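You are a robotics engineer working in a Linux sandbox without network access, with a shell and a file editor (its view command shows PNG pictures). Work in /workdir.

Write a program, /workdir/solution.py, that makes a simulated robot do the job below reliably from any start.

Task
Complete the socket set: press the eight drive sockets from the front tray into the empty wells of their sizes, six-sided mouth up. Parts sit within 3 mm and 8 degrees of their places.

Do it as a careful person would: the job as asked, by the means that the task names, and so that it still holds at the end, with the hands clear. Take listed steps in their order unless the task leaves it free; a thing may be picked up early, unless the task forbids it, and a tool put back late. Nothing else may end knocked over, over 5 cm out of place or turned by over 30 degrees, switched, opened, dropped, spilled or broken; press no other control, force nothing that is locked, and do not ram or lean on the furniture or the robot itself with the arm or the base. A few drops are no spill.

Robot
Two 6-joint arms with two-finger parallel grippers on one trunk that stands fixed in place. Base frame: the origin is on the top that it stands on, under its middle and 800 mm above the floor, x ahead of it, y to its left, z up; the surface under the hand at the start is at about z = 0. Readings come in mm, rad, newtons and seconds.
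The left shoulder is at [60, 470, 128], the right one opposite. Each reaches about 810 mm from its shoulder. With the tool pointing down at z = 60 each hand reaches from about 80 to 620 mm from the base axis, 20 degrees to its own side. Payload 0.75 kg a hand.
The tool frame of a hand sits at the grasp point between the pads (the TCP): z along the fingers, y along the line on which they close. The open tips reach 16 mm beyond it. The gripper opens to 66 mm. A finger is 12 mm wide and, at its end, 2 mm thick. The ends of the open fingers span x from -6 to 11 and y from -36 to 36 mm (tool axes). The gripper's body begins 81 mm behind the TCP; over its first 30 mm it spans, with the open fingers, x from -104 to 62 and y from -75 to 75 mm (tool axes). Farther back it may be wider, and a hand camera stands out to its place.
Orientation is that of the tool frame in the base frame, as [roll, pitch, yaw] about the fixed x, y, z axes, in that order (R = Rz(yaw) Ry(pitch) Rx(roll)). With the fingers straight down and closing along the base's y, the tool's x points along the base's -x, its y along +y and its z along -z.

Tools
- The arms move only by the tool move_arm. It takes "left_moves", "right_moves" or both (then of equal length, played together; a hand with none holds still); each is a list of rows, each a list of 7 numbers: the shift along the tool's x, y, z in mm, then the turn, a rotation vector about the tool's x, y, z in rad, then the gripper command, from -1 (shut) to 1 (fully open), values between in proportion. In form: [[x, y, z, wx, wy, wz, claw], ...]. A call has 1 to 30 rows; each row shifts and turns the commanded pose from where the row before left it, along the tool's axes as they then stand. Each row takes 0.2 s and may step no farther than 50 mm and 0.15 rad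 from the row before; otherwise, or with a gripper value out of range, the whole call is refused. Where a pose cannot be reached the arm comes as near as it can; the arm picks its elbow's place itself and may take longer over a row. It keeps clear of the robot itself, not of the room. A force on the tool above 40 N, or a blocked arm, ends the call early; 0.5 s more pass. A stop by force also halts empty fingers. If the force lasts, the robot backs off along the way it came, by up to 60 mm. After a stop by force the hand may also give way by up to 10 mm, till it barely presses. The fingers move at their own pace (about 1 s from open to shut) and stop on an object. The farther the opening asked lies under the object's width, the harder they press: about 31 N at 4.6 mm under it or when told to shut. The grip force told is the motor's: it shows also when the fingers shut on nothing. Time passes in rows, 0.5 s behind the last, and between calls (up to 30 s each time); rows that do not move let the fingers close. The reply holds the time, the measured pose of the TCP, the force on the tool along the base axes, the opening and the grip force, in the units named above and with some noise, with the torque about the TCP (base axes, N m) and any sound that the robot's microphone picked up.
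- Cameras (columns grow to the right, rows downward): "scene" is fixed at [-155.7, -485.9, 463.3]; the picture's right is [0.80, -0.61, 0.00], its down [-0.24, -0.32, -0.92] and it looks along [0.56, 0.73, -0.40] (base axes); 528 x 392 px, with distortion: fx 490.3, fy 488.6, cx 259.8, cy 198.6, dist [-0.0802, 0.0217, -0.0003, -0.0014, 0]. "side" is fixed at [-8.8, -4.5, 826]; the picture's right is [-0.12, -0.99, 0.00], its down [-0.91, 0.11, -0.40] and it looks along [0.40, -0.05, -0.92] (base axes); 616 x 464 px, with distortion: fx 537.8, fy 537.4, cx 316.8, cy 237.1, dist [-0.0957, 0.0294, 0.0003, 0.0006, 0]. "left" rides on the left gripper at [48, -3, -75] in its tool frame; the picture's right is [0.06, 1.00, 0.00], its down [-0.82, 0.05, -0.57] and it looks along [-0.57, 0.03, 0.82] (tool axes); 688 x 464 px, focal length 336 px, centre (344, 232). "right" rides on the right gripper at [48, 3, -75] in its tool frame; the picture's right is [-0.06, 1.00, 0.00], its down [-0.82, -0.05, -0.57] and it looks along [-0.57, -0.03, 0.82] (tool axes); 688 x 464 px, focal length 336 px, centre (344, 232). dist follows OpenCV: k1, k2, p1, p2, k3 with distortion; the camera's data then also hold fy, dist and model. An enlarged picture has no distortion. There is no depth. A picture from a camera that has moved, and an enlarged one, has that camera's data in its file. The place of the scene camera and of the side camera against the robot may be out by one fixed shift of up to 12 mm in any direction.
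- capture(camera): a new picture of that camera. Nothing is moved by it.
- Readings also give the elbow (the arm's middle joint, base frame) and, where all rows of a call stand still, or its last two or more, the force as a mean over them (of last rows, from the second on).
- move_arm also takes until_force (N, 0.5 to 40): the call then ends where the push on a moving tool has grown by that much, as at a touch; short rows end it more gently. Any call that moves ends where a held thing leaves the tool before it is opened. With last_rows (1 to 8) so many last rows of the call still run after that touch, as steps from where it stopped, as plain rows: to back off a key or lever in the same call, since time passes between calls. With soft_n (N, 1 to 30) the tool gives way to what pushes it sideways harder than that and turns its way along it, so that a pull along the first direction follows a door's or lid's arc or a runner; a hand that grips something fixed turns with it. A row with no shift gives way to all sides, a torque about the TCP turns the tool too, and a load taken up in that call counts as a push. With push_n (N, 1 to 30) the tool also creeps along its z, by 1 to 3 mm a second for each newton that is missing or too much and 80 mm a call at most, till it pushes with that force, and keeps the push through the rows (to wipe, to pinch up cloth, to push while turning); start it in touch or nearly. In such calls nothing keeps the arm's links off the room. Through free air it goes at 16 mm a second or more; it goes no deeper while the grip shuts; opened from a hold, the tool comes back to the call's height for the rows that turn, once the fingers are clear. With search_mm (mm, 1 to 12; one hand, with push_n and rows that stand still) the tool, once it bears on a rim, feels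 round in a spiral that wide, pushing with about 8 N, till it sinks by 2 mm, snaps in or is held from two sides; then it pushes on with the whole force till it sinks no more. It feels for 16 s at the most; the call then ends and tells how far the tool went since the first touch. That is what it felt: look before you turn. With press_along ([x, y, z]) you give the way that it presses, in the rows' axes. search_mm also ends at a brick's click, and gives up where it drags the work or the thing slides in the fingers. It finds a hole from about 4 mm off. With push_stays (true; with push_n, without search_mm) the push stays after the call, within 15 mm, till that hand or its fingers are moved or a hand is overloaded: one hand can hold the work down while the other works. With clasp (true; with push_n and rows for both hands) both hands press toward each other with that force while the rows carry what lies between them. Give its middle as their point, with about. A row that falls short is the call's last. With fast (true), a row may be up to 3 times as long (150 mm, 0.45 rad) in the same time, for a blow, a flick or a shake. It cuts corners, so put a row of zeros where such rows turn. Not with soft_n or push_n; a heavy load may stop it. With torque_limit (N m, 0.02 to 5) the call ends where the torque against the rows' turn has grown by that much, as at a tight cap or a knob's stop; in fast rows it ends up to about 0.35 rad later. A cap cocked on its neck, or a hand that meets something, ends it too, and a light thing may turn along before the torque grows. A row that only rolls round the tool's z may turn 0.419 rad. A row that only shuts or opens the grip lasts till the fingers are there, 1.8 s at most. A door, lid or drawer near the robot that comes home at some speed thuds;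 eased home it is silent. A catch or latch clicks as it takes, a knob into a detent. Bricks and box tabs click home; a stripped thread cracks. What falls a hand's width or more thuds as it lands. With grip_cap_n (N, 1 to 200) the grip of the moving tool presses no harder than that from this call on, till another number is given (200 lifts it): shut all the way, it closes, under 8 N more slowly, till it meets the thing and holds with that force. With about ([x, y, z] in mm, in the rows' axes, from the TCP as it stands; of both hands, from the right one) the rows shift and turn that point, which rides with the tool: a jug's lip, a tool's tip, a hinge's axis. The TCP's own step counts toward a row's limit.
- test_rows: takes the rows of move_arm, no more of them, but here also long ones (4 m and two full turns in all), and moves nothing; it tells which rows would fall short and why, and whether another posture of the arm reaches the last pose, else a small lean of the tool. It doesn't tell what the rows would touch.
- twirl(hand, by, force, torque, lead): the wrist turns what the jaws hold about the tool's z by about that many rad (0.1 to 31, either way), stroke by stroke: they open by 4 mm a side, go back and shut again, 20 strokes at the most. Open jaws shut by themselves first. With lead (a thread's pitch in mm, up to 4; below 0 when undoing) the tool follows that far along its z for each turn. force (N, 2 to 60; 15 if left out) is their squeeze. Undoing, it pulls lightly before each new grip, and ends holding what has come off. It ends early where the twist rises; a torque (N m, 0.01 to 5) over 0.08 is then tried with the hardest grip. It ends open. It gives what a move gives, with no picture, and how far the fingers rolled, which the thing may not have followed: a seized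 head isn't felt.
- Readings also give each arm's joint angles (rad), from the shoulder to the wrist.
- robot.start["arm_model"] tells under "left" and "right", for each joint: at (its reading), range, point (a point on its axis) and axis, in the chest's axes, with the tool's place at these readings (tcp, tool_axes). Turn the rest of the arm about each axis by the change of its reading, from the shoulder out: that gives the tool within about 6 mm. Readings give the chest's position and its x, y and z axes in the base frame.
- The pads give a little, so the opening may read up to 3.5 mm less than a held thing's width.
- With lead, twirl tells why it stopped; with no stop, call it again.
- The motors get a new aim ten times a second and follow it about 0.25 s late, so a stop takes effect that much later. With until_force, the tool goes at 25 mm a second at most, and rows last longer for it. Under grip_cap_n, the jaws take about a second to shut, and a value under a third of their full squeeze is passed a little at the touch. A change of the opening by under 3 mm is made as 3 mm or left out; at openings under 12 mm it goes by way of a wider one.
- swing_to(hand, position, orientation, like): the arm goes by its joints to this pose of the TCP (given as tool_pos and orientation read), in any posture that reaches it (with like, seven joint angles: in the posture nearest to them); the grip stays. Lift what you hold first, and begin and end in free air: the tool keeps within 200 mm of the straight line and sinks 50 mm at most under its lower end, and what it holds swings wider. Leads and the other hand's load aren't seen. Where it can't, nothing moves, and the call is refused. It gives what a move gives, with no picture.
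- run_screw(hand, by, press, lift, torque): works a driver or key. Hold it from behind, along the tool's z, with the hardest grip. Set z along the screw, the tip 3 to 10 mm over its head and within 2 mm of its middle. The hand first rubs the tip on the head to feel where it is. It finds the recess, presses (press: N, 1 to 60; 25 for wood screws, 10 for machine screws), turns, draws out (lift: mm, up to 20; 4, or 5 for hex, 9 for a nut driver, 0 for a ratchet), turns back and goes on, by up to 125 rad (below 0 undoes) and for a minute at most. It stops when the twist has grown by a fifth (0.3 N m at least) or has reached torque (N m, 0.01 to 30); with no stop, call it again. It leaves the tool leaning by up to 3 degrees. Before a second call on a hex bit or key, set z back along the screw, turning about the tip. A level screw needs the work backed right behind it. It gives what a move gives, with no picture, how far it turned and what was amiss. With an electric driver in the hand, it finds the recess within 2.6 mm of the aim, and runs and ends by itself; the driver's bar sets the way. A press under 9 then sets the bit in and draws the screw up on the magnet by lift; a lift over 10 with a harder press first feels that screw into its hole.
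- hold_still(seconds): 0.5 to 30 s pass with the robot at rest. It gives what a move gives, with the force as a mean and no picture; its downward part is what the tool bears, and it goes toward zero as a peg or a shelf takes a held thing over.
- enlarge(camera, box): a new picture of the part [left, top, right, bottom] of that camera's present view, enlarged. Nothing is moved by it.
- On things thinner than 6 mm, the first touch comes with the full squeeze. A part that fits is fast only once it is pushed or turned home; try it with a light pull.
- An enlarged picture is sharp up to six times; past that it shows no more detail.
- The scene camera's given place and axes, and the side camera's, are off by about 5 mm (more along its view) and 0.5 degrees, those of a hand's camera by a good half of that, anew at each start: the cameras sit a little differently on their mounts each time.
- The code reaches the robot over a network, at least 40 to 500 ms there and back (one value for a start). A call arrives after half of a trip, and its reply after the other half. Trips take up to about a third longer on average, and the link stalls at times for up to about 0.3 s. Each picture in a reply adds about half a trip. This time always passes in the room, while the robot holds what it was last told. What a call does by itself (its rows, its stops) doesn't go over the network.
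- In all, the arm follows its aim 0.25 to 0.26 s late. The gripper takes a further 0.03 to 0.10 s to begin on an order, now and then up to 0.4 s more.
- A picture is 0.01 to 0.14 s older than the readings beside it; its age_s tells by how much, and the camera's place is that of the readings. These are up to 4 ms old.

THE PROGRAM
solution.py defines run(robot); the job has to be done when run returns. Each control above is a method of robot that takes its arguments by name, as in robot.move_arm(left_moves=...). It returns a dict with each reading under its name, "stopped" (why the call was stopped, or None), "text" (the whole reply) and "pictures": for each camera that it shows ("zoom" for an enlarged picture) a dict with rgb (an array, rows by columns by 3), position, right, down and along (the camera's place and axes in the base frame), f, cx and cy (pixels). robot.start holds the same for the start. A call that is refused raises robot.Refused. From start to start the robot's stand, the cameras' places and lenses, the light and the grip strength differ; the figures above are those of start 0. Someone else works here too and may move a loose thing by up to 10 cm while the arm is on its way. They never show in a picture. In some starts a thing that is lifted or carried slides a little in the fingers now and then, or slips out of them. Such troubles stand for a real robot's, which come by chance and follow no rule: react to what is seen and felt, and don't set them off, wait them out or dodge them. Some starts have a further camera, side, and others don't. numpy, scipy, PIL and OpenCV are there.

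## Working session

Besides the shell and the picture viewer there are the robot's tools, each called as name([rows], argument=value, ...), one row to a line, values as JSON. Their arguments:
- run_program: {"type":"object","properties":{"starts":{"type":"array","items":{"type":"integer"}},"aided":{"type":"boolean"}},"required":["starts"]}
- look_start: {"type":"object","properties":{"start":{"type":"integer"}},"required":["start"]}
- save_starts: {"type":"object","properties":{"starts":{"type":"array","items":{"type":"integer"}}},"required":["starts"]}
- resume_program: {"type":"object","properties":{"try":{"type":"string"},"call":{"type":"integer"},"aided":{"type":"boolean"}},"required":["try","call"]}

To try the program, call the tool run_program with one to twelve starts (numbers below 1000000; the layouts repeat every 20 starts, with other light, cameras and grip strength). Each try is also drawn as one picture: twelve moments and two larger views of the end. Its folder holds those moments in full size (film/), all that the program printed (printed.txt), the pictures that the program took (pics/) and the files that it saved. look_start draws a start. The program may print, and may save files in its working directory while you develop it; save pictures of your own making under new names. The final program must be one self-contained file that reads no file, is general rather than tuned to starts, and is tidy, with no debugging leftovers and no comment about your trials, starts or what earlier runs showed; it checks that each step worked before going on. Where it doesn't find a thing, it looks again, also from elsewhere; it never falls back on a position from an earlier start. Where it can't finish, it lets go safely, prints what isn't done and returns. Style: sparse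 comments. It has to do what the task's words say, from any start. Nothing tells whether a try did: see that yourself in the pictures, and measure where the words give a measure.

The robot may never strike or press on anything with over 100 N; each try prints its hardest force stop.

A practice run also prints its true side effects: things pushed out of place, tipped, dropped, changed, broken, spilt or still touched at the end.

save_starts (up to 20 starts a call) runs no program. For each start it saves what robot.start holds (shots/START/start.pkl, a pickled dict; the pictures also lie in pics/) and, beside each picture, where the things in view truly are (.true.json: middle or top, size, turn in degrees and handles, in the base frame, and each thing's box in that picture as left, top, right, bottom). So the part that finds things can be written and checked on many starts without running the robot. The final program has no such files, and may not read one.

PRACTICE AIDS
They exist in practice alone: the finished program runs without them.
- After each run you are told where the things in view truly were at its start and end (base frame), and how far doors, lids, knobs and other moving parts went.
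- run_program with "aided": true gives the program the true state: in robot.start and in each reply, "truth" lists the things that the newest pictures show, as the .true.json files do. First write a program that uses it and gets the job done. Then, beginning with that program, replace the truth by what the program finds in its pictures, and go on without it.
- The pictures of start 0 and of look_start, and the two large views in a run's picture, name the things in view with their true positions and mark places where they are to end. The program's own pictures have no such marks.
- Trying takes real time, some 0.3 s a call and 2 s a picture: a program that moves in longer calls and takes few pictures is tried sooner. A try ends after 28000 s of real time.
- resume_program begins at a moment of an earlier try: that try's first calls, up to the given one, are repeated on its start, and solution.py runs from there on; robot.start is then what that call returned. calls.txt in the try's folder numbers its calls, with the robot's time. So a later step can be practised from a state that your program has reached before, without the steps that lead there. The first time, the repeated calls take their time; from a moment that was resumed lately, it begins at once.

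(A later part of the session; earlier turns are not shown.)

```bash
cd /workdir && ls && ls src dev && wc -l src/*.py && cat src/a_head.py src/c_arm.py
```

```text
__pycache__
dev
pics
runs
shots
solution.py
src
start0
v
dev:
base.py
cs.py
d1.pkl
d2.pkl
d9.pkl
e1.py
e2.py
e3.py
exp1.py
exp2.py
exp3.py
exp4.py
exp5.py
exp6.py
exp7.py
exp8.py
exp9.py
fake.py
full.py
h1.pkl
hook.py
kin.py
lab.py
mk.sh
rp.py
sheet.py
snap.py
src_025
src_026
src_old1
t1.py
t2.py
t3.py
t4.py
t5.py
t6.py
topple.py
tr.sh
tr2.sh
u1.py
u10.py
u11.py
u12.py
u13.py
u14.py
u15.py
u2.py
u3.py
u4.py
u5.py
u6.py
u7.py
u8.py
u9.py
vis.py
w1.py
w2.py
w3.py
w4.py
w5.py
w6.py
w7.py
w8.py
w9.py
x1.py
y1.py
y2.py
y3.py
y4.py
y5.py

src:
a_head.py
b_vision.py
c_arm.py
d_map.py
e_case.py
f_hold.py
g_job.py
  122 src/a_head.py
  225 src/b_vision.py
  241 src/c_arm.py
  176 src/d_map.py
  159 src/e_case.py
  131 src/f_hold.py
  473 src/g_job.py
 1527 total
"""Completes a socket set: each loose socket of the tray is pressed into the empty well of its size.

The bright rims of the sockets serve as landmarks. One adjustment over all hand-camera pictures gives
their places and each arm's errors; wells, grasps and the held socket are measured against that map.
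Lengths are in mm, angles in rad.
"""
import copy

import cv2
import numpy as np
from scipy import sparse
from scipy.linalg import cho_factor, cho_solve
from scipy.ndimage import gaussian_filter1d, map_coordinates
from scipy.optimize import linear_sum_assignment
from scipy.spatial.transform import Rotation

TOP = 38.0                      # the map's datum: level of the seated sockets' rims
DECK = TOP - 11.0               # level of the wells' mouths
FLOOR = TOP - 30.4              # level of the tray's floor
TRAY = np.array([47.0, 187.0])  # half sizes of that floor
TIP = 16.0                      # fingertips beyond the TCP
OPEN = 66.0
UP = np.array([0.0, 0.0, 1.0])


class Trouble(Exception):
    pass


# ---------------------------------------------------------------- geometry

def unit(v):
    return v / np.linalg.norm(v, axis=-1, keepdims=True)


def norm(v):
    return float(np.linalg.norm(v))


def turn(w):
    return cv2.Rodrigues(np.asarray(w, float))[0]


def turn_of(R):
    return Rotation.from_matrix(R).as_rotvec()


def turn_onto(a, b):
    w = np.cross(a, b)
    return turn(w * np.arctan2(norm(w), a @ b) / max(norm(w), 1e-12))


def plane_axes(n):
    a = unit(np.cross(n, [0.0, 1.0, 0.0] if abs(n[1]) < 0.9 else [1.0, 0.0, 0.0]))
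    return a, np.cross(n, a)


def at_level(p, z):
    return np.array([p[0], p[1], z], float)


def level_way(angle):
    return np.array([np.cos(angle), np.sin(angle), 0.0])


def angle_of(way):
    return np.arctan2(way[1], way[0])


def either_way(angle, near):
    """That angle or its opposite, whichever lies within a quarter turn of near."""
    return near + (angle - near + np.pi / 2) % np.pi - np.pi / 2


def grid(*steps):
    return np.stack(np.meshgrid(*steps, indexing='ij'), -1).reshape(-1, len(steps))


def attitude(yaw=0.0, pitch=0.0, roll=0.0):
    """Fingers down, the camera looking towards yaw; pitch swings the fingers that way, roll to the left of it."""
    return turn([0, 0, yaw]) @ turn([roll, 0, 0]) @ turn([0, -pitch, 0]) @ np.diag([-1.0, 1.0, -1.0])


class Chain:
    def __init__(self, model, chest):
        self.keep = [i for i, a in enumerate(model['axis']) if norm(a) > 0.5]
        self.at = np.array(model['at'])[self.keep]
        self.range = np.array(model['range'])[self.keep]
        self.points = np.array(model['point'])[self.keep] + chest
        self.axes = unit(np.array(model['axis'])[self.keep])
        self.tcp = np.array(model['tcp']) + chest
        self.tool = Rotation.from_matrix(np.array(model['tool_axes']).T).as_matrix()
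        self.span = norm(self.points[2] - self.points[1]) + norm(self.points[4] - self.points[2])
        self.wrist = self.tool.T @ (self.points[4] - self.tcp)

    def forward(self, q):
        R, t, points, axes = np.eye(3), np.zeros(3), [], []
        for p, a, d in zip(self.points, self.axes, q - self.at):
            points.append(R @ p + t)
            axes.append(R @ a)
            S = turn(a * d)
            R, t = R @ S, t + R @ (p - S @ p)
        return R @ self.tcp + t, R @ self.tool, np.array(points), np.array(axes)

    def inverse(self, p, R, q, hold=0.0):
        """Joint angles for a pose, starting from q; hold weighs q as a measurement of its own."""
        first, q = np.array(q, float), np.array(q, float)
        for _ in range(40):
            p0, R0, points, axes = self.forward(q)
            J = np.vstack([np.cross(axes, p0 - points).T, 200 * axes.T])
            e = np.r_[p - p0, 200 * turn_of(R @ R0.T)]
            d = np.linalg.solve(J.T @ J + (4 + hold ** 2) * np.eye(6), J.T @ e + hold ** 2 * (first - q))
            q += d * min(1.0, 0.3 / max(np.abs(d).max(), 1e-9))
            if np.abs(d).max() < 1e-6:
                break
        return q

    def stretch(self, p, R):
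        """Share of the full reach that a pose takes."""
        return norm(p + R @ self.wrist - self.points[1]) / self.span


# ---------------------------------------------------------------- arms

# Spread of an arm's errors: joint zeros, gains, bends and sag; foot shift and tilt; camera shift and turn.
ERROR_SPREAD = np.concatenate([[0.04] * 6, [0.01] * 6, [0.006] * 6, [0.02] * 6,
                               [2.0, 2.0, 5.0], [0.004] * 3, [4.0] * 3, [0.005] * 3])
MID_ANGLES = np.array([0.7, 0.4, 1.3, 0.0, 1.4, 0.7])
STRETCH = 0.96                                                  # share of the full reach that is used
SLACK = np.array([0.008, 0.016, 0.012, 0.004, 0.003, 0.006])    # usual width of the joints' friction bands
STEERING = [1, 3, 4]                                            # shoulder and wrist
WRIST_STIFFNESS = np.array([1.2e4, 3.5e4])                      # N mm / rad


def finger_points(width):
    """Points on the outer faces of the fingers' ends, in the tool frame."""
    return np.array([[4 + x * half, y * (width / 2 + 2 + 0.25 * (TIP - z)), z]
                     for z, half in ((TIP, 5), (8, 7.5), (0, 10), (-10, 14)) for x in (-1, 0, 1) for y in (-1, 1)])


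class Arm:
    """Poses given to an arm are true poses of its fingers, in the map's frame."""

    def __init__(self, robot, side):
        start = robot.start
        self.robot, self.side, self.sign = robot, side, 1 if side == 'left' else -1
        self.chain = Chain(start['arm_model'][side], np.array(start['chest position']))
        view = View(start['pictures'][side])
        self.lens = self.chain.tool.T @ (view.C - self.chain.tcp)
        self.lens_axes = self.chain.tool.T @ view.R
        self.optics = (view.f, view.c, view.gray.shape)
        self.true_lens = None
        self.errors = np.zeros(len(ERROR_SPREAD))
        self.fix = np.zeros(6)
        self.grip, self.parked = 1.0, False
        self.drag, self.rub = {-1: 0.008, 1: 0.008}, 1.5
        self.read(start)
        self.resync()

    def read(self, reply):
        side = self.side
        R = Rotation.from_euler('xyz', reply[side + '_orientation']).as_matrix()
        q = np.array(reply[side + '_joint angles'])[self.chain.keep]
        self.q = self.chain.inverse(np.array(reply[side + '_tool_pos']), R, q, hold=200.0)
        self.width, self.squeeze = reply[side + '_grip_width'], reply[side + '_finger_force']
        self.force = np.array(reply[side + '_wrist_force'])
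        self.reply = reply

    def resync(self):
        self.aim = self.q.copy()

    def camera(self, q, slopes=False):
        """True camera pose at the joint readings q, and its slopes against the arm's errors."""
        e = self.errors
        p, R, points, axes = self.chain.forward(q)
        weights = [((points[1] + points[2]) / 2, 1.0, 2), ((points[2] + points[4]) / 2, 0.8, 4), ((points[4] + p) / 2, 0.8, 6)]
        load = sum(m * (np.cross(c - points, -UP) * axes).sum(1) * (np.arange(6) < n) for c, m, n in weights) / 500
        terms = np.array([np.ones(6), np.sin(q - MID_ANGLES), 2 * (1 - np.cos(q - MID_ANGLES)), load])
        p, R, points, axes = self.chain.forward(q + (terms * e[:24].reshape(4, 6)).sum(0))
        foot, B = self.chain.points[0], turn(e[27:30])
        C = p + R @ (self.lens + e[30:33])
        pose = foot + B @ (C - foot) + e[24:27], B @ R @ turn(e[33:36]) @ self.lens_axes
        if not slopes:
            return pose
        joint = np.vstack([np.cross(axes, C - points).T, axes.T])
        eye, zero = np.eye(3), np.zeros((3, 3))
        rest = np.block([[eye, np.cross(eye, C - foot).T, R, zero], [zero, eye, zero, R]])
        return (*pose, np.hstack([joint * t for t in terms] + [rest]))

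    def mount(self):
        """The camera's place and axes in the frame of the fingers."""
        place = self.lens + self.errors[30:33] if self.true_lens is None else self.true_lens
        return place, turn(self.errors[33:36]) @ self.lens_axes

    def hand_under(self, C, Rc):
        place, axes = self.mount()
        return C - Rc @ axes.T @ place, Rc @ axes.T

    def pose(self, q=None):
        C, Rc = self.camera(self.q if q is None else q)
        return self.hand_under(C + self.fix[:3], turn(self.fix[3:]) @ Rc)

    def angles(self, p, R, q=None):
        q = self.q if q is None else q
        for _ in range(3):
            (p1, R1), (p0, R0, _, _) = self.pose(q), self.chain.forward(q)
            q = self.chain.inverse(p + R @ R1.T @ (p0 - p1), R @ R1.T @ R0, q)
        return q

    def heading(self, p):
        return angle_of(p - self.chain.points[1])

    def stance(self, target, point, swing=0.0):
        """A pose that has a point of the hand at target: fingers down, leaning outwards only as reach demands."""
        yaw = self.heading(target)
        for lean in np.arange(0, 0.9, 0.03):
            R = attitude(yaw, lean) @ turn([0, 0, swing])
            if self.chain.stretch(target - R @ point, R) < STRETCH:
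                break
        return target - R @ point, R

    def play(self, aims, rest=0, **options):
        """Sends joint aims, one to a row."""
        rows = []
        p0, R0 = self.chain.forward(self.aim)[:2]
        for q in aims:
            p1, R1 = self.chain.forward(q)[:2]
            w = turn_of(R0.T @ R1)
            n = int(max(norm(p1 - p0) / 48, norm(w) / 0.145)) + 1
            for k in range(n):
                shift = (R0 @ turn(w * k / n)).T @ (p1 - p0) / n
                rows.append([*map(float, shift), *map(float, w / n), self.grip])
            p0, R0 = p1, R1
        rows += [[0.0] * 6 + [self.grip]] * rest
        for k in range(0, len(rows), 30):
            self.read(self.robot.move_arm(**{self.side + '_moves': rows[k:k + 30]}, **options))
            if self.reply['stopped']:
                self.resync()
                raise Trouble('a move was stopped: ' + self.reply['stopped'])
        if len(aims):
            self.aim = np.array(aims[-1])

    def travel(self, *poses, speed=30.0):
        """Straight lines through the poses, easing in and out of each."""
        aims, q = [], self.q
        lead = self.aim - self.q
        p0, R0 = self.pose()
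        for p1, R1 in poses:
            w = turn_of(R1 @ R0.T)
            n = int(1.4 * max(norm(p1 - p0) / speed, norm(w) / 0.14)) + 2
            for k in range(1, n + 1):
                t = (1 - np.cos(np.pi * k / n)) / 2
                before, q = q, self.angles(p0 + t * (p1 - p0), turn(w * t) @ R0, q)
                lead = np.clip(lead + np.sign(q - before) * np.minimum(0.5 * SLACK, 3 * np.abs(q - before)), -0.35 * SLACK, 0.35 * SLACK)
                aims.append(q + lead)
            p0, R0 = p1, R1
        self.play(aims, rest=1)

    def place_of(self, point):
        p, R = self.pose()
        return p + R @ point

    def slopes(self, point, q):
        """How a point of the hand moves with each joint."""
        p, R, points, axes = self.chain.forward(q)
        return np.cross(axes, p + R @ point - points).T

    def steered(self, point, goal, q):
        """The angles q, with shoulder and wrist alone changed so that a point of the hand is at goal."""
        q = q.copy()
        for _ in range(3):
            p, R = self.pose(q)
            q[STEERING] += np.linalg.solve(self.slopes(point, q)[:, STEERING], goal - p - R @ point)
        return q

    def above(self, point, goal, R, height):
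        """The pose from which slide brings point down to goal, with the hand then at R."""
        return self.pose(self.steered(point, goal + height * UP, self.angles(goal - R @ point, R)))

    def push(self, dq, rows=2):
        """Moves the joints' aims on by dq."""
        self.play([self.aim + dq * k / rows for k in range(1, rows + 1)], rest=1)

    def settle(self, point, goal, R):
        """Brings a point of the hand to goal with all joints, and makes up for their friction."""
        self.travel((goal - R @ point, R), speed=8.0)
        for _ in range(3):
            if norm(goal - self.place_of(point)) > 0.8:
                self.push(0.6 * (self.angles(goal - R @ point, R) - self.q))
        TRACE('      settled', self.place_of(point) - goal, self.force)

    def wrist_shift(self, point, shift, force=np.zeros(3)):
        """The turn of the wrist that shifts a point of the hand sideways and then bears on with a force."""
        J, dq = self.slopes(point, self.q)[:2, 3:5], np.zeros(6)
        dq[3:5] = np.linalg.solve(J, shift[:2]) + J.T @ force[:2] / WRIST_STIFFNESS
        return dq

    def slide(self, point, goal, step, feel=None, steer=0.6):
        """Leads a point of the hand up or down the vertical through goal. Tells whether it arrived.

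        The joints stick and slip, so the shoulder alone gives the height and the light wrist steers.
        With feel (N) it ends where the hand is borne up by that much more than friction accounts for."""
        p = self.place_of(point)
        way = np.sign(goal[2] - p[2])
        sense = np.sign(way * self.slopes(point, self.q)[2, 1])
        for _ in range(40):
            left = (goal[2] - p[2]) * way
            if left < step / 3:
                return True
            if feel and self.force[2] > self.rub + feel:
                return False
            dq = self.steered(point, p + way * min(step, left) * UP, self.q) - self.q
            dq[1] += sense * max(self.drag[sense] - 0.005 - (self.aim - self.q)[1] * sense, 0)
            self.push(dq + self.wrist_shift(point, steer * (goal - p)))
            before, p = p, self.place_of(point)
            moved = (p - before)[2] * way
            if not feel and way < 0 and moved < step / 4 and self.force[2] > self.rub + 6:
                raise Trouble('the hand met something on its way down')
            if not feel and moved > 0.5:
                self.drag[sense] += 0.5 * ((self.aim - self.q)[1] * sense - self.drag[sense])
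            if not feel and way < 0 and moved > step / 2:
                self.rub = max(self.force[2], 0.9 * self.rub + 0.1 * self.force[2])
            TRACE('      z %.1f off %s rub %.1f' % (p[2], (p - goal)[:2].round(1), self.rub), self.force, (1e3 * (self.aim - self.q)).round())
        return False

    def stir(self, point, radius, force):
        """Leads a point of the hand round a growing spiral and back, against friction of up to that force."""
        aims = []
        for k in range(1, 30):
            way = np.array([np.cos(0.6 * k), np.sin(0.6 * k), 0]) * min(0.25 + k / 33, k / 2, (29 - k) / 4)
            aims.append(self.aim + self.wrist_shift(point, radius * way, force * way))
        self.play(aims, rest=1)

    def reaches(self, p, R):
        q = self.angles(p, R)
        inside = (q > self.chain.range[:, 0] + 0.1).all() and (q < self.chain.range[:, 1] - 0.1).all()
        return inside and self.chain.stretch(p, R) < STRETCH and norm(self.pose(q)[0] - p) < 1

    def fingers(self, width, **options):
        self.grip = float(np.clip(2 * width / OPEN - 1, -1, 1))
        self.play([], rest=1, **options)

    def holds(self):
        return self.grip == -1 and self.width > 5

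    def picture(self, around=None, zoom=2.0):
        """A picture with the camera pose that the error model expects; enlarged round a map point if given."""
        if around is None:
            view = View(self.robot.capture(camera=self.side)['pictures'][self.side])
        else:
            f, c, (h, w) = self.optics
            C, Rc = self.camera(self.q)
            d = (around - C) @ Rc
            half = np.array([w, h]) / zoom / 2
            middle = np.clip(d[:2] / d[2] * f + c, half, np.array([w, h]) - half)
            box = [int(round(x)) for x in (*(middle - half), *(middle + half))]
            view = View(self.robot.enlarge(camera=self.side, box=box)['pictures']['zoom'])
        R = view.R @ self.lens_axes.T
        view.arm, view.q = self, self.chain.inverse(view.C - R @ self.lens, R, self.q)
        view.C, view.R = self.camera(view.q)
        return view
```

```bash
cd /workdir && cat src/g_job.py
```

```text
# ---------------------------------------------------------------- the job

COUNT = 8
CLEAR = 90.0        # level at which the TCP passes over everything, also with a socket in the fingers
SLANT = 0.82        # lean of the hand at a lying socket: a little over half of the quarter turn that stands it up
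TILT = 0.09         # a socket that leans a little slips off the edge of a well's mouth into it


class Job:
    def __init__(self, robot):
        self.robot = robot
        self.arms = [Arm(robot, 'left'), Arm(robot, 'right')]
        self.map = Map(self.arms)
        self.case, self.hold = None, None
        self.wells, self.sockets = [], []
        self.sized, self.stale, self.looks = False, False, 0

    def rise(self, arm):
        p, R = arm.pose()
        return at_level(p, max(p[2], CLEAR)), R

    def open_up(self, arm):
        """The fingers open wide only above the sockets."""
        if arm.pose()[0][2] < CLEAR - 10:
            arm.travel(self.rise(arm))
        arm.grip = 1.0

    def park(self, arm):
        arm.travel(self.rise(arm), (np.array([290.0, 340.0 * arm.sign, 220.0]), attitude()))
        arm.parked = True

    def engage(self, arm):
        """Only one arm is over the case at a time."""
        for other in self.arms:
            if other is not arm and not other.parked:
                self.park(other)
        arm.parked = False

    # ------------------------------------------------------------ looking

    def survey(self, shift):
        self.map = Map(self.arms)
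        spots = [(260, 50, 170), (240, 110, 150), (230, 210, 150), (320, 210, 150), (410, 210, 150), (480, 170, 140),
                 (420, 70, 130), (330, 50, 140)]
        for arm in self.arms:
            self.engage(arm)
            views = []
            for k, (x, y, z) in enumerate(spots):
                arm.travel((np.array([x, y * arm.sign, z]) + shift, attitude()))
                views.append(arm.picture())
                self.map.explore(views[-1], doubt=(14, 8, 6)[k] if k < 3 else 4)
            arm.true_lens = camera_on_fingers(views, arm.lens, arm.lens_axes)
            TRACE('lens', arm.true_lens, arm.lens)
        for view in self.map.views:
            self.map.retrace(view)
        self.map.adjust(2)
        while self.map.weed():
            self.map.adjust(2)
        self.case = Case(self.map.marks)
        for mark in self.case.seated:
            mark.level, mark.spread = TOP, 0.05
        self.map.adjust(4)
        TRACE('case', len(self.case.seated), self.case.ahead, self.case.sides, self.case.back, self.case.front)

    def look_into(self, arm, gap):
        """Measures the well in a gap, from further sides while the pictures leave doubt."""
        views = []
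        for swing, ahead in ((0.7, 15), (-0.7, 15), (-0.25, 25), (0.25, 5)):
            arm.travel(arm.stance(gap[0], np.array([ahead, 0, 70.0]), swing))
            views.append(arm.picture(gap[0], 2.0))
            self.map.track(views[-1])
            if len(views) > 1:
                well = Well(views, gap, self.case.seated)
                TRACE('well', well.at(0).round(2), 'scores %.2f %.2f' % (well.mouth_score, well.floor_score), 'd %.1f depth %.1f gap %.1f' % (2 * well.radius, well.depth, gap[1]))
                if well.score > 0.47 or max(well.mouth_score, well.floor_score) < 0.33:
                    break
        return well

    def find_wells(self):
        gaps, wells = self.case.gaps(), []
        for arm in self.arms[::-1]:
            self.engage(arm)
            mine = [g for g in gaps if min(self.arms, key=lambda a: norm(g[0] - a.chain.points[1])) is arm]
            wells += [self.look_into(arm, gap) for gap in sorted(mine, key=lambda g: -abs(self.case.bearing(g[0])))]
        self.wells = sorted((w for w in wells if w.score > 0.33), key=lambda w: -w.score)[:COUNT]
        if len(self.wells) < COUNT:
            raise Trouble('only %d empty wells were found' % len(self.wells))
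        graded = np.polyfit([w.radius for w in self.wells], [w.depth for w in self.wells], 1)
        for well in self.wells:
            well.takes = np.array([well.radius + 0.5, np.polyval(graded, well.radius)])

    def overhead(self, arms, stops):
        """Pictures from straight above the tray, tied to the map."""
        R, back = attitude(0, -0.25), (12, 0, 24)[self.looks % 3]
        self.looks += 1
        for arm in sorted(arms, key=lambda a: a.parked):
            self.engage(arm)
            self.open_up(arm)
            for y in stops:
                arm.travel((self.case.tray(-back, y * arm.sign, 225) - R @ arm.lens, R))
                view = arm.picture()
                self.map.track(view)
                yield view

    def scan_tray(self):
        """Finds anew the sockets that stand loose."""
        for mark in self.map.marks:
            mark.present &= self.case.inset(mark.p) < 12
        views = []
        for view in self.overhead(self.arms, (150, 85, 20)):
            self.map.explore(view, doubt=2, within=lambda p: self.case.room(p) > 0)
            views.append(view)
        for view in views:
            self.map.retrace(view)
        self.map.adjust(2)
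        while self.map.weed():
            self.map.adjust(2)
        self.assign()
        self.stale = False

    def assign(self):
        """A socket goes by its width and its length: its rim ends level with the others."""
        case, wells = self.case, [w for w in self.wells if not w.filled]
        self.sockets = [Socket((m.outer - 0.2, m.p[2] - FLOOR), m.p, mark=m) for m in self.map.marks
                        if m.present and len(m.seen) >= 2 and case.room(m.p) > 3 and 22 < m.p[2] - FLOOR < 33]
        cost = np.array([[(w.takes - s.size) ** 2 @ [4, 1.5] for w in wells] for s in self.sockets])
        cost = cost.reshape(len(self.sockets), len(wells))
        for i, j in zip(*linear_sum_assignment(np.minimum(cost, 30))):
            if cost[i, j] < (3 if self.sized else 15):
                self.sockets[i].well = wells[j]
            TRACE('socket', self.sockets[i].top, '%.1f %.1f' % (2 * self.sockets[i].radius, self.sockets[i].length), len(self.sockets[i].mark.seen), wells[j].at(0), 'cost %.1f' % cost[i, j])
        placed = [s for s in self.sockets if s.well]
        if not self.sized and len(placed) == len(wells):
            self.sized = True
            for socket in placed:
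                socket.well.takes = socket.size

    def search(self, arms, sizes, middle=False):
        """Looks for a lying socket of one of the sizes: all over the tray, or more closely in its middle."""
        stops, span, zoom = ((-10, 25, 60), 36, 3.3) if middle else ((150, 85, 20), TRAY[1], 2.0)
        views = [view.arm.picture(self.case.tray() if middle else at_level(view.C, FLOOR), zoom).posed(view.C, view.R)
                 for view in self.overhead(arms, stops)]
        places = np.array([self.case.tray(x, y) for x, y in grid(np.arange(-TRAY[0], TRAY[0], 2), np.arange(-span, span, 2))])
        KEEP(views, 'views%d' % len(self.robot.log))
        score, socket = max((find_lying(views, places[self.case.room(places) > size[0] - 3], size) for size in sizes),
                            key=lambda found: found[0])
        if score < 0.3:
            raise Trouble('no lying socket was found in the tray')
        return socket

    # ------------------------------------------------------------ handling

    def clearance(self, P, socket):
        """How far the points stay from the tray's walls and from the other sockets that stand in it."""
        others = [s for s in self.sockets if s is not socket and s.mark.present]
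        return min([self.case.room(P).min()] + [np.hypot(np.linalg.norm((P - s.top)[:, :2], axis=1) - s.radius,
                                                         np.maximum(P[:, 2] - s.top[2], 0)).min() for s in others])

    def plan(self, *places):
        """The arm that reaches all the places with the least lean, and that lean."""
        for lean in np.arange(0, 1.0, 0.03):
            for arm in sorted(self.arms, key=lambda a: norm(places[-1] - a.chain.points[1])):
                attitudes = [attitude(arm.heading(p), lean) for p in places]
                if all(arm.chain.stretch(p - R @ [2, 0, 5], R) < STRETCH for p, R in zip(places, attitudes)):
                    return arm, lean
        return None, np.inf

    def pick(self, arm, socket, lean):
        self.engage(arm)
        mark, depth = socket.mark, 0.38 * socket.length
        axis = attitude(0, lean).T @ -UP
        top = np.array([3.0, 0, TIP - depth / 2]) - axis * depth / 2
        liked, options = (0, 0.8, -0.8, 1.6)[socket.well.tries % 4], []
        for swing, gap in grid(np.arange(-4, 5) * 0.4, (14.0, 8.0)):
            R = attitude(arm.heading(socket.top) + swing, lean)
            room = self.clearance(socket.top + (finger_points(2 * socket.radius + gap) - top) @ R.T, socket)
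            if swing == 0 or arm.reaches(socket.top - R @ top, R):
                options.append((min(room, 6) - 1.5 * abs(swing - liked) + 0.4 * gap, R, gap))
        _, R, gap = max(options, key=lambda option: option[0])
        TRACE('   grasp', np.degrees(angle_of(-R[:, 0]) - arm.heading(socket.top)).round(), gap, _)
        arm.grip = 2 * (2 * socket.radius + gap) / OPEN - 1
        arm.travel(self.rise(arm), arm.above(top, socket.top, R, 36))
        if mark not in self.map.track(arm.picture()):
            raise Trouble('%s is not where it was' % socket)
        socket.top = mark.p
        arm.slide(top, socket.top + 17 * UP, 9)
        if not (arm.slide(top, socket.top + 6 * UP, 5.5, feel=4) and arm.slide(top, socket.top, 3, feel=4)):
            raise Trouble('the fingers did not get down beside %s' % socket)
        arm.fingers(0)
        mark.present = False
        hold = Hold(arm, socket, top, axis)
        if abs(arm.width - 2 * socket.radius) > 3.5 or not (hold.calibrate() or hold.measure()):
            arm.fingers(2 * socket.radius + gap)
            raise Trouble('%s was not grasped well' % socket)
        self.hold = hold

    def let_go(self):
        arm = self.hold.arm
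        arm.fingers(max(2 * self.hold.socket.radius, arm.width) + 6)
        arm.play([], rest=2)
        self.hold = None

    def carry(self, goal, R):
        arm = self.hold.arm
        arm.travel(self.rise(arm), arm.above(self.hold.foot, goal, R, 64 - goal[2]))

    def approach(self):
        """Brings the held socket over its well and takes its bearings there. Tells whether it can go on."""
        hold = self.hold
        arm, well = hold.arm, hold.socket.well
        out, heading = self.case.outward(well.at(0)), arm.heading(well.at(0))
        along = either_way(angle_of(out) + np.pi / 2, heading)
        for _ in range(3):
            axis = hold.axis
            attitudes = [turn(TILT * np.cross(out, UP)) @ hold.upright(yaw) for yaw in (along, heading)] + [hold.upright(heading)]
            R = next((R for R in attitudes if arm.reaches(well.at(DECK) - R @ hold.foot, R)), None)
            if R is None:
                return False
            self.carry(well.at(DECK), R)
            arm.slide(hold.foot, well.at(48), 5)
            if not hold.measure() or hold.top[2] > TIP - 3:
                return False
            if norm(axis - hold.axis) < 0.06:
                break
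        shown = self.map.track(arm.picture())
        TRACE('   shown', len(shown), 'fix', arm.fix[:3], TRUTH(well.at(0)), arm.place_of((hold.top + hold.foot) / 2))
        return True

    def sink(self, aim):
        """Feels the socket's foot into the well, as far as the fingers can follow. Returns its height over the mouth."""
        arm, foot, well = self.hold.arm, self.hold.foot, self.hold.socket.well
        if arm.place_of(foot)[2] > TOP + 4:
            arm.slide(foot, well.at(TOP + 3) + aim, 4)
        arm.slide(foot, well.at(DECK + 6) + aim, 3.5, feel=3)
        for k in range(3):
            arm.slide(foot, well.at(DECK - 5.5) + aim, 1.5, feel=2 + 0.5 * k, steer=0.4)
            height = arm.place_of(foot)[2] - DECK
            TRACE('    at', (arm.place_of(foot) - well.at(0)).round(1), arm.force[2], arm.rub)
            if k == 2 or not -4 < height < 2.5:
                return height
            arm.stir(foot, 1.5 + 0.5 * k, 0.8 + 0.2 * k)

    def insert(self):
        """Tells whether the held socket went into its well. One that stops high stands on the case's outer ledge."""
        hold = self.hold
        arm, well = hold.arm, hold.socket.well
        out = self.case.outward(well.at(0))
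        aim, axis = 0.3 * out, None
        for attempt in range(7):
            if (attempt % 3 == 0 or norm(axis - hold.axis) > 0.06) and not self.approach():
                return False
            axis = hold.axis
            height = self.sink(aim)
            seen = hold.measure()
            foot = arm.place_of(hold.foot) - well.at(DECK)
            TRACE('  TRY', attempt, 'foot', foot.round(1), 'tip z %.1f' % arm.place_of(np.array([3, 0, TIP]))[2], 'tilt %.1f' % np.degrees(hold.tilt()), TRUTH(well.at(0)), 'call', len(self.robot.log))
            if seen and foot[2] < -3.3 and norm(foot[:2]) < 3.5 + 1.5 * (foot[2] < -4.5) and hold.tilt() < 0.22:
                return True
            aim = aim - 0.9 * out if height > 2.5 and aim @ out > -1 else 1.1 * turn([0, 0, 2.4 * (attempt + 1)]) @ out
            arm.slide(hold.foot, at_level(arm.place_of(hold.foot), max(height, 0) + DECK + 8), 5, steer=0.3)
        return False

    def seat(self, arm, well):
        """Presses the socket in a well home with both fingertips on its rim, and checks it."""
        radius, lean = well.takes[0], np.arccos(-arm.pose()[1][2, 2])
        tips = np.array([4 + 5 * min(lean / 0.15, 1), 0, TIP])
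        arm.slide(tips, at_level(arm.place_of(tips), TOP + 20), 24, steer=0)
        for force in (8, 20, 32):
            arm.fingers(2 * radius - 5)
            arm.slide(tips, well.at(TOP + 4), 6, feel=5)
            arm.slide(tips, well.at(TOP - 5), 3, feel=force, steer=0.3)
            level = arm.place_of(tips)[2]
            arm.slide(tips, at_level(arm.place_of(tips), TOP + 22), 26, steer=0)
            view = arm.picture(well.at(TOP), 2.0)
            self.map.track(view)
            rim = trace_rim(view, well.at(TOP), radius + 0.1, reach=2.2)
            TRACE('  SEAT level %.1f' % level, rim and (rim.centre - well.at(TOP), 'mid %.2f %.2f oval %.3f cover %.2f' % (rim.mid, radius, rim.oval, rim.cover)), TRUTH(well.at(0)))
            if rim and level < TOP + 1.5 and norm(rim.centre - well.at(TOP)) < 2 and abs(rim.outer - radius) < 0.7:
                well.filled = True
                return
        raise Trouble('a socket did not go home in its well')

    def free_spot(self):
        """A place on the tray's floor that is far from the loose sockets and near the middle."""
        case = self.case
        spots = [case.tray(5, y) for y in np.arange(-140, 141, 5.0)]
        others = [s for s in self.sockets if s.mark.present]
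        return max(spots, key=lambda p: min([norm((p - s.top)[:2]) - s.radius for s in others] + [35]) - 0.02 * norm(p - spots[28]))

    def put_down(self):
        """Stands the held socket in the tray."""
        hold, spot = self.hold, self.free_spot()
        arm = hold.arm
        self.carry(spot, hold.upright(arm.heading(spot)))
        hold.measure()
        arm.slide(hold.foot, spot + 12 * UP, 9)
        arm.slide(hold.foot, spot - 6 * UP, 2, feel=2.5)
        self.let_go()
        arm.fingers(arm.width + 8)
        arm.slide(hold.top, arm.place_of(hold.top) + 30 * UP, 30, steer=0)

    def fit(self, socket):
        arm, lean = self.plan(socket.top, socket.well.at(52))
        direct = lean < 0.45
        if not direct:
            arm, lean = self.plan(socket.top, self.free_spot() + 30 * UP)
        TRACE('PICK', socket, arm.side, 'lean %.0f' % np.degrees(lean), socket.top, 'call', len(self.robot.log))
        try:
            self.pick(arm, socket, lean)
        finally:
            socket.well.tries += 1
        if not (direct and self.insert()):
            raise Trouble('%s goes back for a new grasp' % socket)
        self.let_go()
        socket.well.takes = socket.size
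        self.seat(arm, socket.well)

    # ------------------------------------------------------------ sockets that have slipped

    def lay_down(self, arm, R):
        """Lowers what the fingers hold onto the middle of the tray, and lets go of it gently."""
        tips, spot = np.array([4.0, 0, TIP]), self.case.tray()
        arm.travel(self.rise(arm), (at_level(spot, CLEAR), attitude(arm.heading(spot))), arm.above(tips, spot, R, 45))
        arm.slide(tips, spot + 12 * UP, 9, feel=6)
        arm.slide(tips, spot, 2, feel=2.5)
        for _ in range(2):
            arm.fingers(arm.width + 5)
            arm.play([], rest=4)
        arm.slide(tips, arm.place_of(tips) + 40 * UP, 20, steer=0)

    def centre(self, socket):
        """Takes a lying socket by its sides or its ends and lays it lengthwise in the middle of the tray."""
        arm = min(self.arms, key=lambda a: norm(socket.top - a.chain.points[1]))
        heading, tips, options = arm.heading(socket.top), np.array([4.0, 0, TIP]), []
        for by_ends, pitch, shift, gap in grid((0, 1), (0, -0.25, 0.25), (0, -1, 1), (14, 8)):
            width, extent = (socket.length, 0.5 * socket.radius) if by_ends else (2 * socket.radius, 0.25 * socket.length)
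            yaw = either_way(angle_of(socket.normal) + by_ends * np.pi / 2, heading)
            R = attitude(yaw, pitch)
            goal = at_level(socket.middle + (shift * extent + pitch * (socket.radius - 3)) * level_way(yaw), FLOOR + 2 + 5 * abs(pitch))
            room = self.clearance(goal + (finger_points(width + gap) - tips) @ R.T, socket)
            if arm.reaches(goal - R @ tips, R):
                options.append((min(room, 4) + 0.2 * gap - by_ends - 2 * abs(pitch) - 0.5 * abs(shift), goal, yaw, pitch, width, gap))
        _, goal, yaw, pitch, width, gap = max(options, key=lambda option: option[0])
        TRACE('CENTRE', socket, arm.side, _, goal, yaw, pitch, width, gap, 'call', len(self.robot.log))
        self.engage(arm)
        arm.grip = 2 * (width + gap) / OPEN - 1
        arm.travel(self.rise(arm), arm.above(tips, goal, attitude(yaw, pitch), 50))
        self.map.track(arm.picture())
        arm.slide(tips, goal + 32 * UP, 9)
        arm.slide(tips, goal, 3, feel=5)
        if arm.place_of(tips)[2] > socket.top[2] - 1:
            raise Trouble('the fingers did not get down beside %s' % socket)
        arm.fingers(0)
        TRACE('   gripped', arm.width, arm.place_of(tips) - goal)
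        if not arm.holds():
            raise Trouble('%s was not grasped' % socket)
        yaw += angle_of(self.case.left) - angle_of(socket.normal)
        self.lay_down(arm, attitude(either_way(yaw, arm.heading(self.case.tray())), 0))
        return arm

    def stand_up(self, socket):
        """Takes a socket that lies lengthwise from the side of its mouth, rolls the hand over and stands it down."""
        arm = self.arms[int(self.case.local(socket.normal)[1] < 0)]
        yaw, pad = angle_of(-socket.normal), np.array([4.0, 0, 10])
        R = attitude(yaw, SLANT)
        self.engage(arm)
        arm.grip = min(2 * (2 * socket.radius + 22) / OPEN - 1, 1)
        post = socket.top + 15 * socket.normal + 15 * UP
        TRACE('STAND', socket, arm.side, socket.top, socket.normal, 'call', len(self.robot.log))
        arm.travel(self.rise(arm), (at_level(post, CLEAR + 20), attitude(yaw)), (at_level(post, CLEAR) - R @ pad, R))
        arm.settle(pad, post, R)
        p, now = arm.pose()
        hold = Hold(arm, socket, now.T @ (socket.top - p), now.T @ -socket.normal)
        if not hold.locate(8, 3):
            raise Trouble('the mouth of %s was not seen' % socket)
        top = arm.place_of(hold.top)
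        arm.settle(pad, top - 0.3 * socket.length * socket.normal + max(9.5 - socket.radius, 0) * UP, R)
        arm.fingers(0)
        TRACE('   gripped', arm.width, 'call', len(self.robot.log))
        if not arm.holds():
            raise Trouble('%s was not grasped' % socket)
        p, now = arm.pose()
        hold.top, hold.axis = (now.T @ (top - p)) * [1, 0, 1], unit((now.T @ -socket.normal) * [1, 0, 1])
        self.hold, spot = hold, self.case.tray(height=top[2] - socket.top[2])
        up, over = at_level(spot, CLEAR + 10), hold.upright(arm.sign * np.pi / 2)
        arm.travel((at_level(p, up[2]), R), (up, R @ turn([0, 0, -arm.sign * np.pi / 2])), (up, over))
        hold.locate(5, 6)
        arm.travel((spot + 15 * UP - over @ hold.foot, over))
        arm.settle(hold.foot, spot, over)
        TRACE('   down', TRUTH(spot), 'call', len(self.robot.log))
        self.let_go()
        arm.fingers(arm.width + 12)
        arm.travel((self.rise(arm)[0], over), (up + 20 * UP, attitude()), speed=20.0)

    def retrieve(self, wells):
        """Looks for the sockets that do not stand in the tray: in their wells first, then lying in the tray."""
        self.stale = True
        for well in wells:
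            well.tries += 1
            arm = min(self.arms, key=lambda a: norm(well.at(0) - a.chain.points[1]))
            self.engage(arm)
            self.open_up(arm)
            arm.travel(arm.stance(well.at(TOP), np.array([4.0, 0, 60])))
            view = arm.picture(well.at(TOP), 2.0)
            self.map.track(view)
            rims = (trace_rim(view, well.at(TOP + h), well.takes[0], reach=2.2) for h in (0, 4, 8, 12))
            if any(rim and rim.cover > 0.6 and rim.both > 0.3 and abs(rim.outer - well.takes[0]) < 0.7 for rim in rims):
                return self.seat(arm, well)
        socket = self.search(self.arms, [w.takes for w in wells])
        for _ in range(2):
            socket = self.search([self.centre(socket)], [socket.size], middle=True)
            if (np.abs(self.case.local(socket.middle - self.case.tray())) < 22).all() and abs(self.case.local(socket.normal)[1]) > 0.95:
                return self.stand_up(socket)

    def empty_hands(self):
        for arm in self.arms:
            if arm.holds() and self.hold and abs(self.hold.axis[0]) < 0.6:
                self.put_down()
            elif arm.holds():
                self.lay_down(arm, attitude(arm.heading(self.case.tray())))
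        self.hold = None

    # ------------------------------------------------------------ the whole

    def attempt(self, step, *details):
        """Tells whether a step went through."""
        try:
            step(*details)
            return True
        except (Trouble, self.robot.Refused) as trouble:
            print(trouble)
            TRACE('TROUBLE', trouble, 'call', len(self.robot.log))
            self.stale = True
            KEEP(self, 'trouble%d' % len(self.robot.log))
            return False

    def next_step(self, wells):
        self.empty_hands()
        standing = [s for s in self.sockets if s.well in wells]
        if self.stale:
            self.scan_tray()
        elif standing:
            plans = {s: self.plan(s.top, s.well.at(52)) for s in standing}
            KEEP(self, 'pick%d' % len(self.robot.log))
            self.fit(min(standing, key=lambda s: (s.well.tries, plans[s][1] > 0.45, plans[s][0].parked)))
        else:
            KEEP(self, 'retrieve%d' % len(self.robot.log))
            self.retrieve(wells)

    def work(self):
        for shift in ((0, 0, 0), (-15, -10, 10), (15, 10, -10)):
            if self.attempt(self.survey, np.array(shift, float)) and self.attempt(self.find_wells):
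                self.assign()
                self.stale = not self.sized
                self.fill()
                break
        self.finish()

    def fill(self):
        for _ in range(8 * COUNT):
            wells = [w for w in self.wells if not w.filled and w.tries < 7]
            if wells:
                self.attempt(self.next_step, wells)

    def finish(self):
        if not self.attempt(self.empty_hands):
            self.attempt(self.empty_hands)
        for arm in sorted(self.arms, key=lambda a: a.parked):
            self.attempt(self.park, arm)
        done = sum(w.filled for w in self.wells)
        print('all %d sockets are seated' % COUNT if done == COUNT else 'not done: %d of %d sockets are not seated' % (COUNT - done, COUNT))
```

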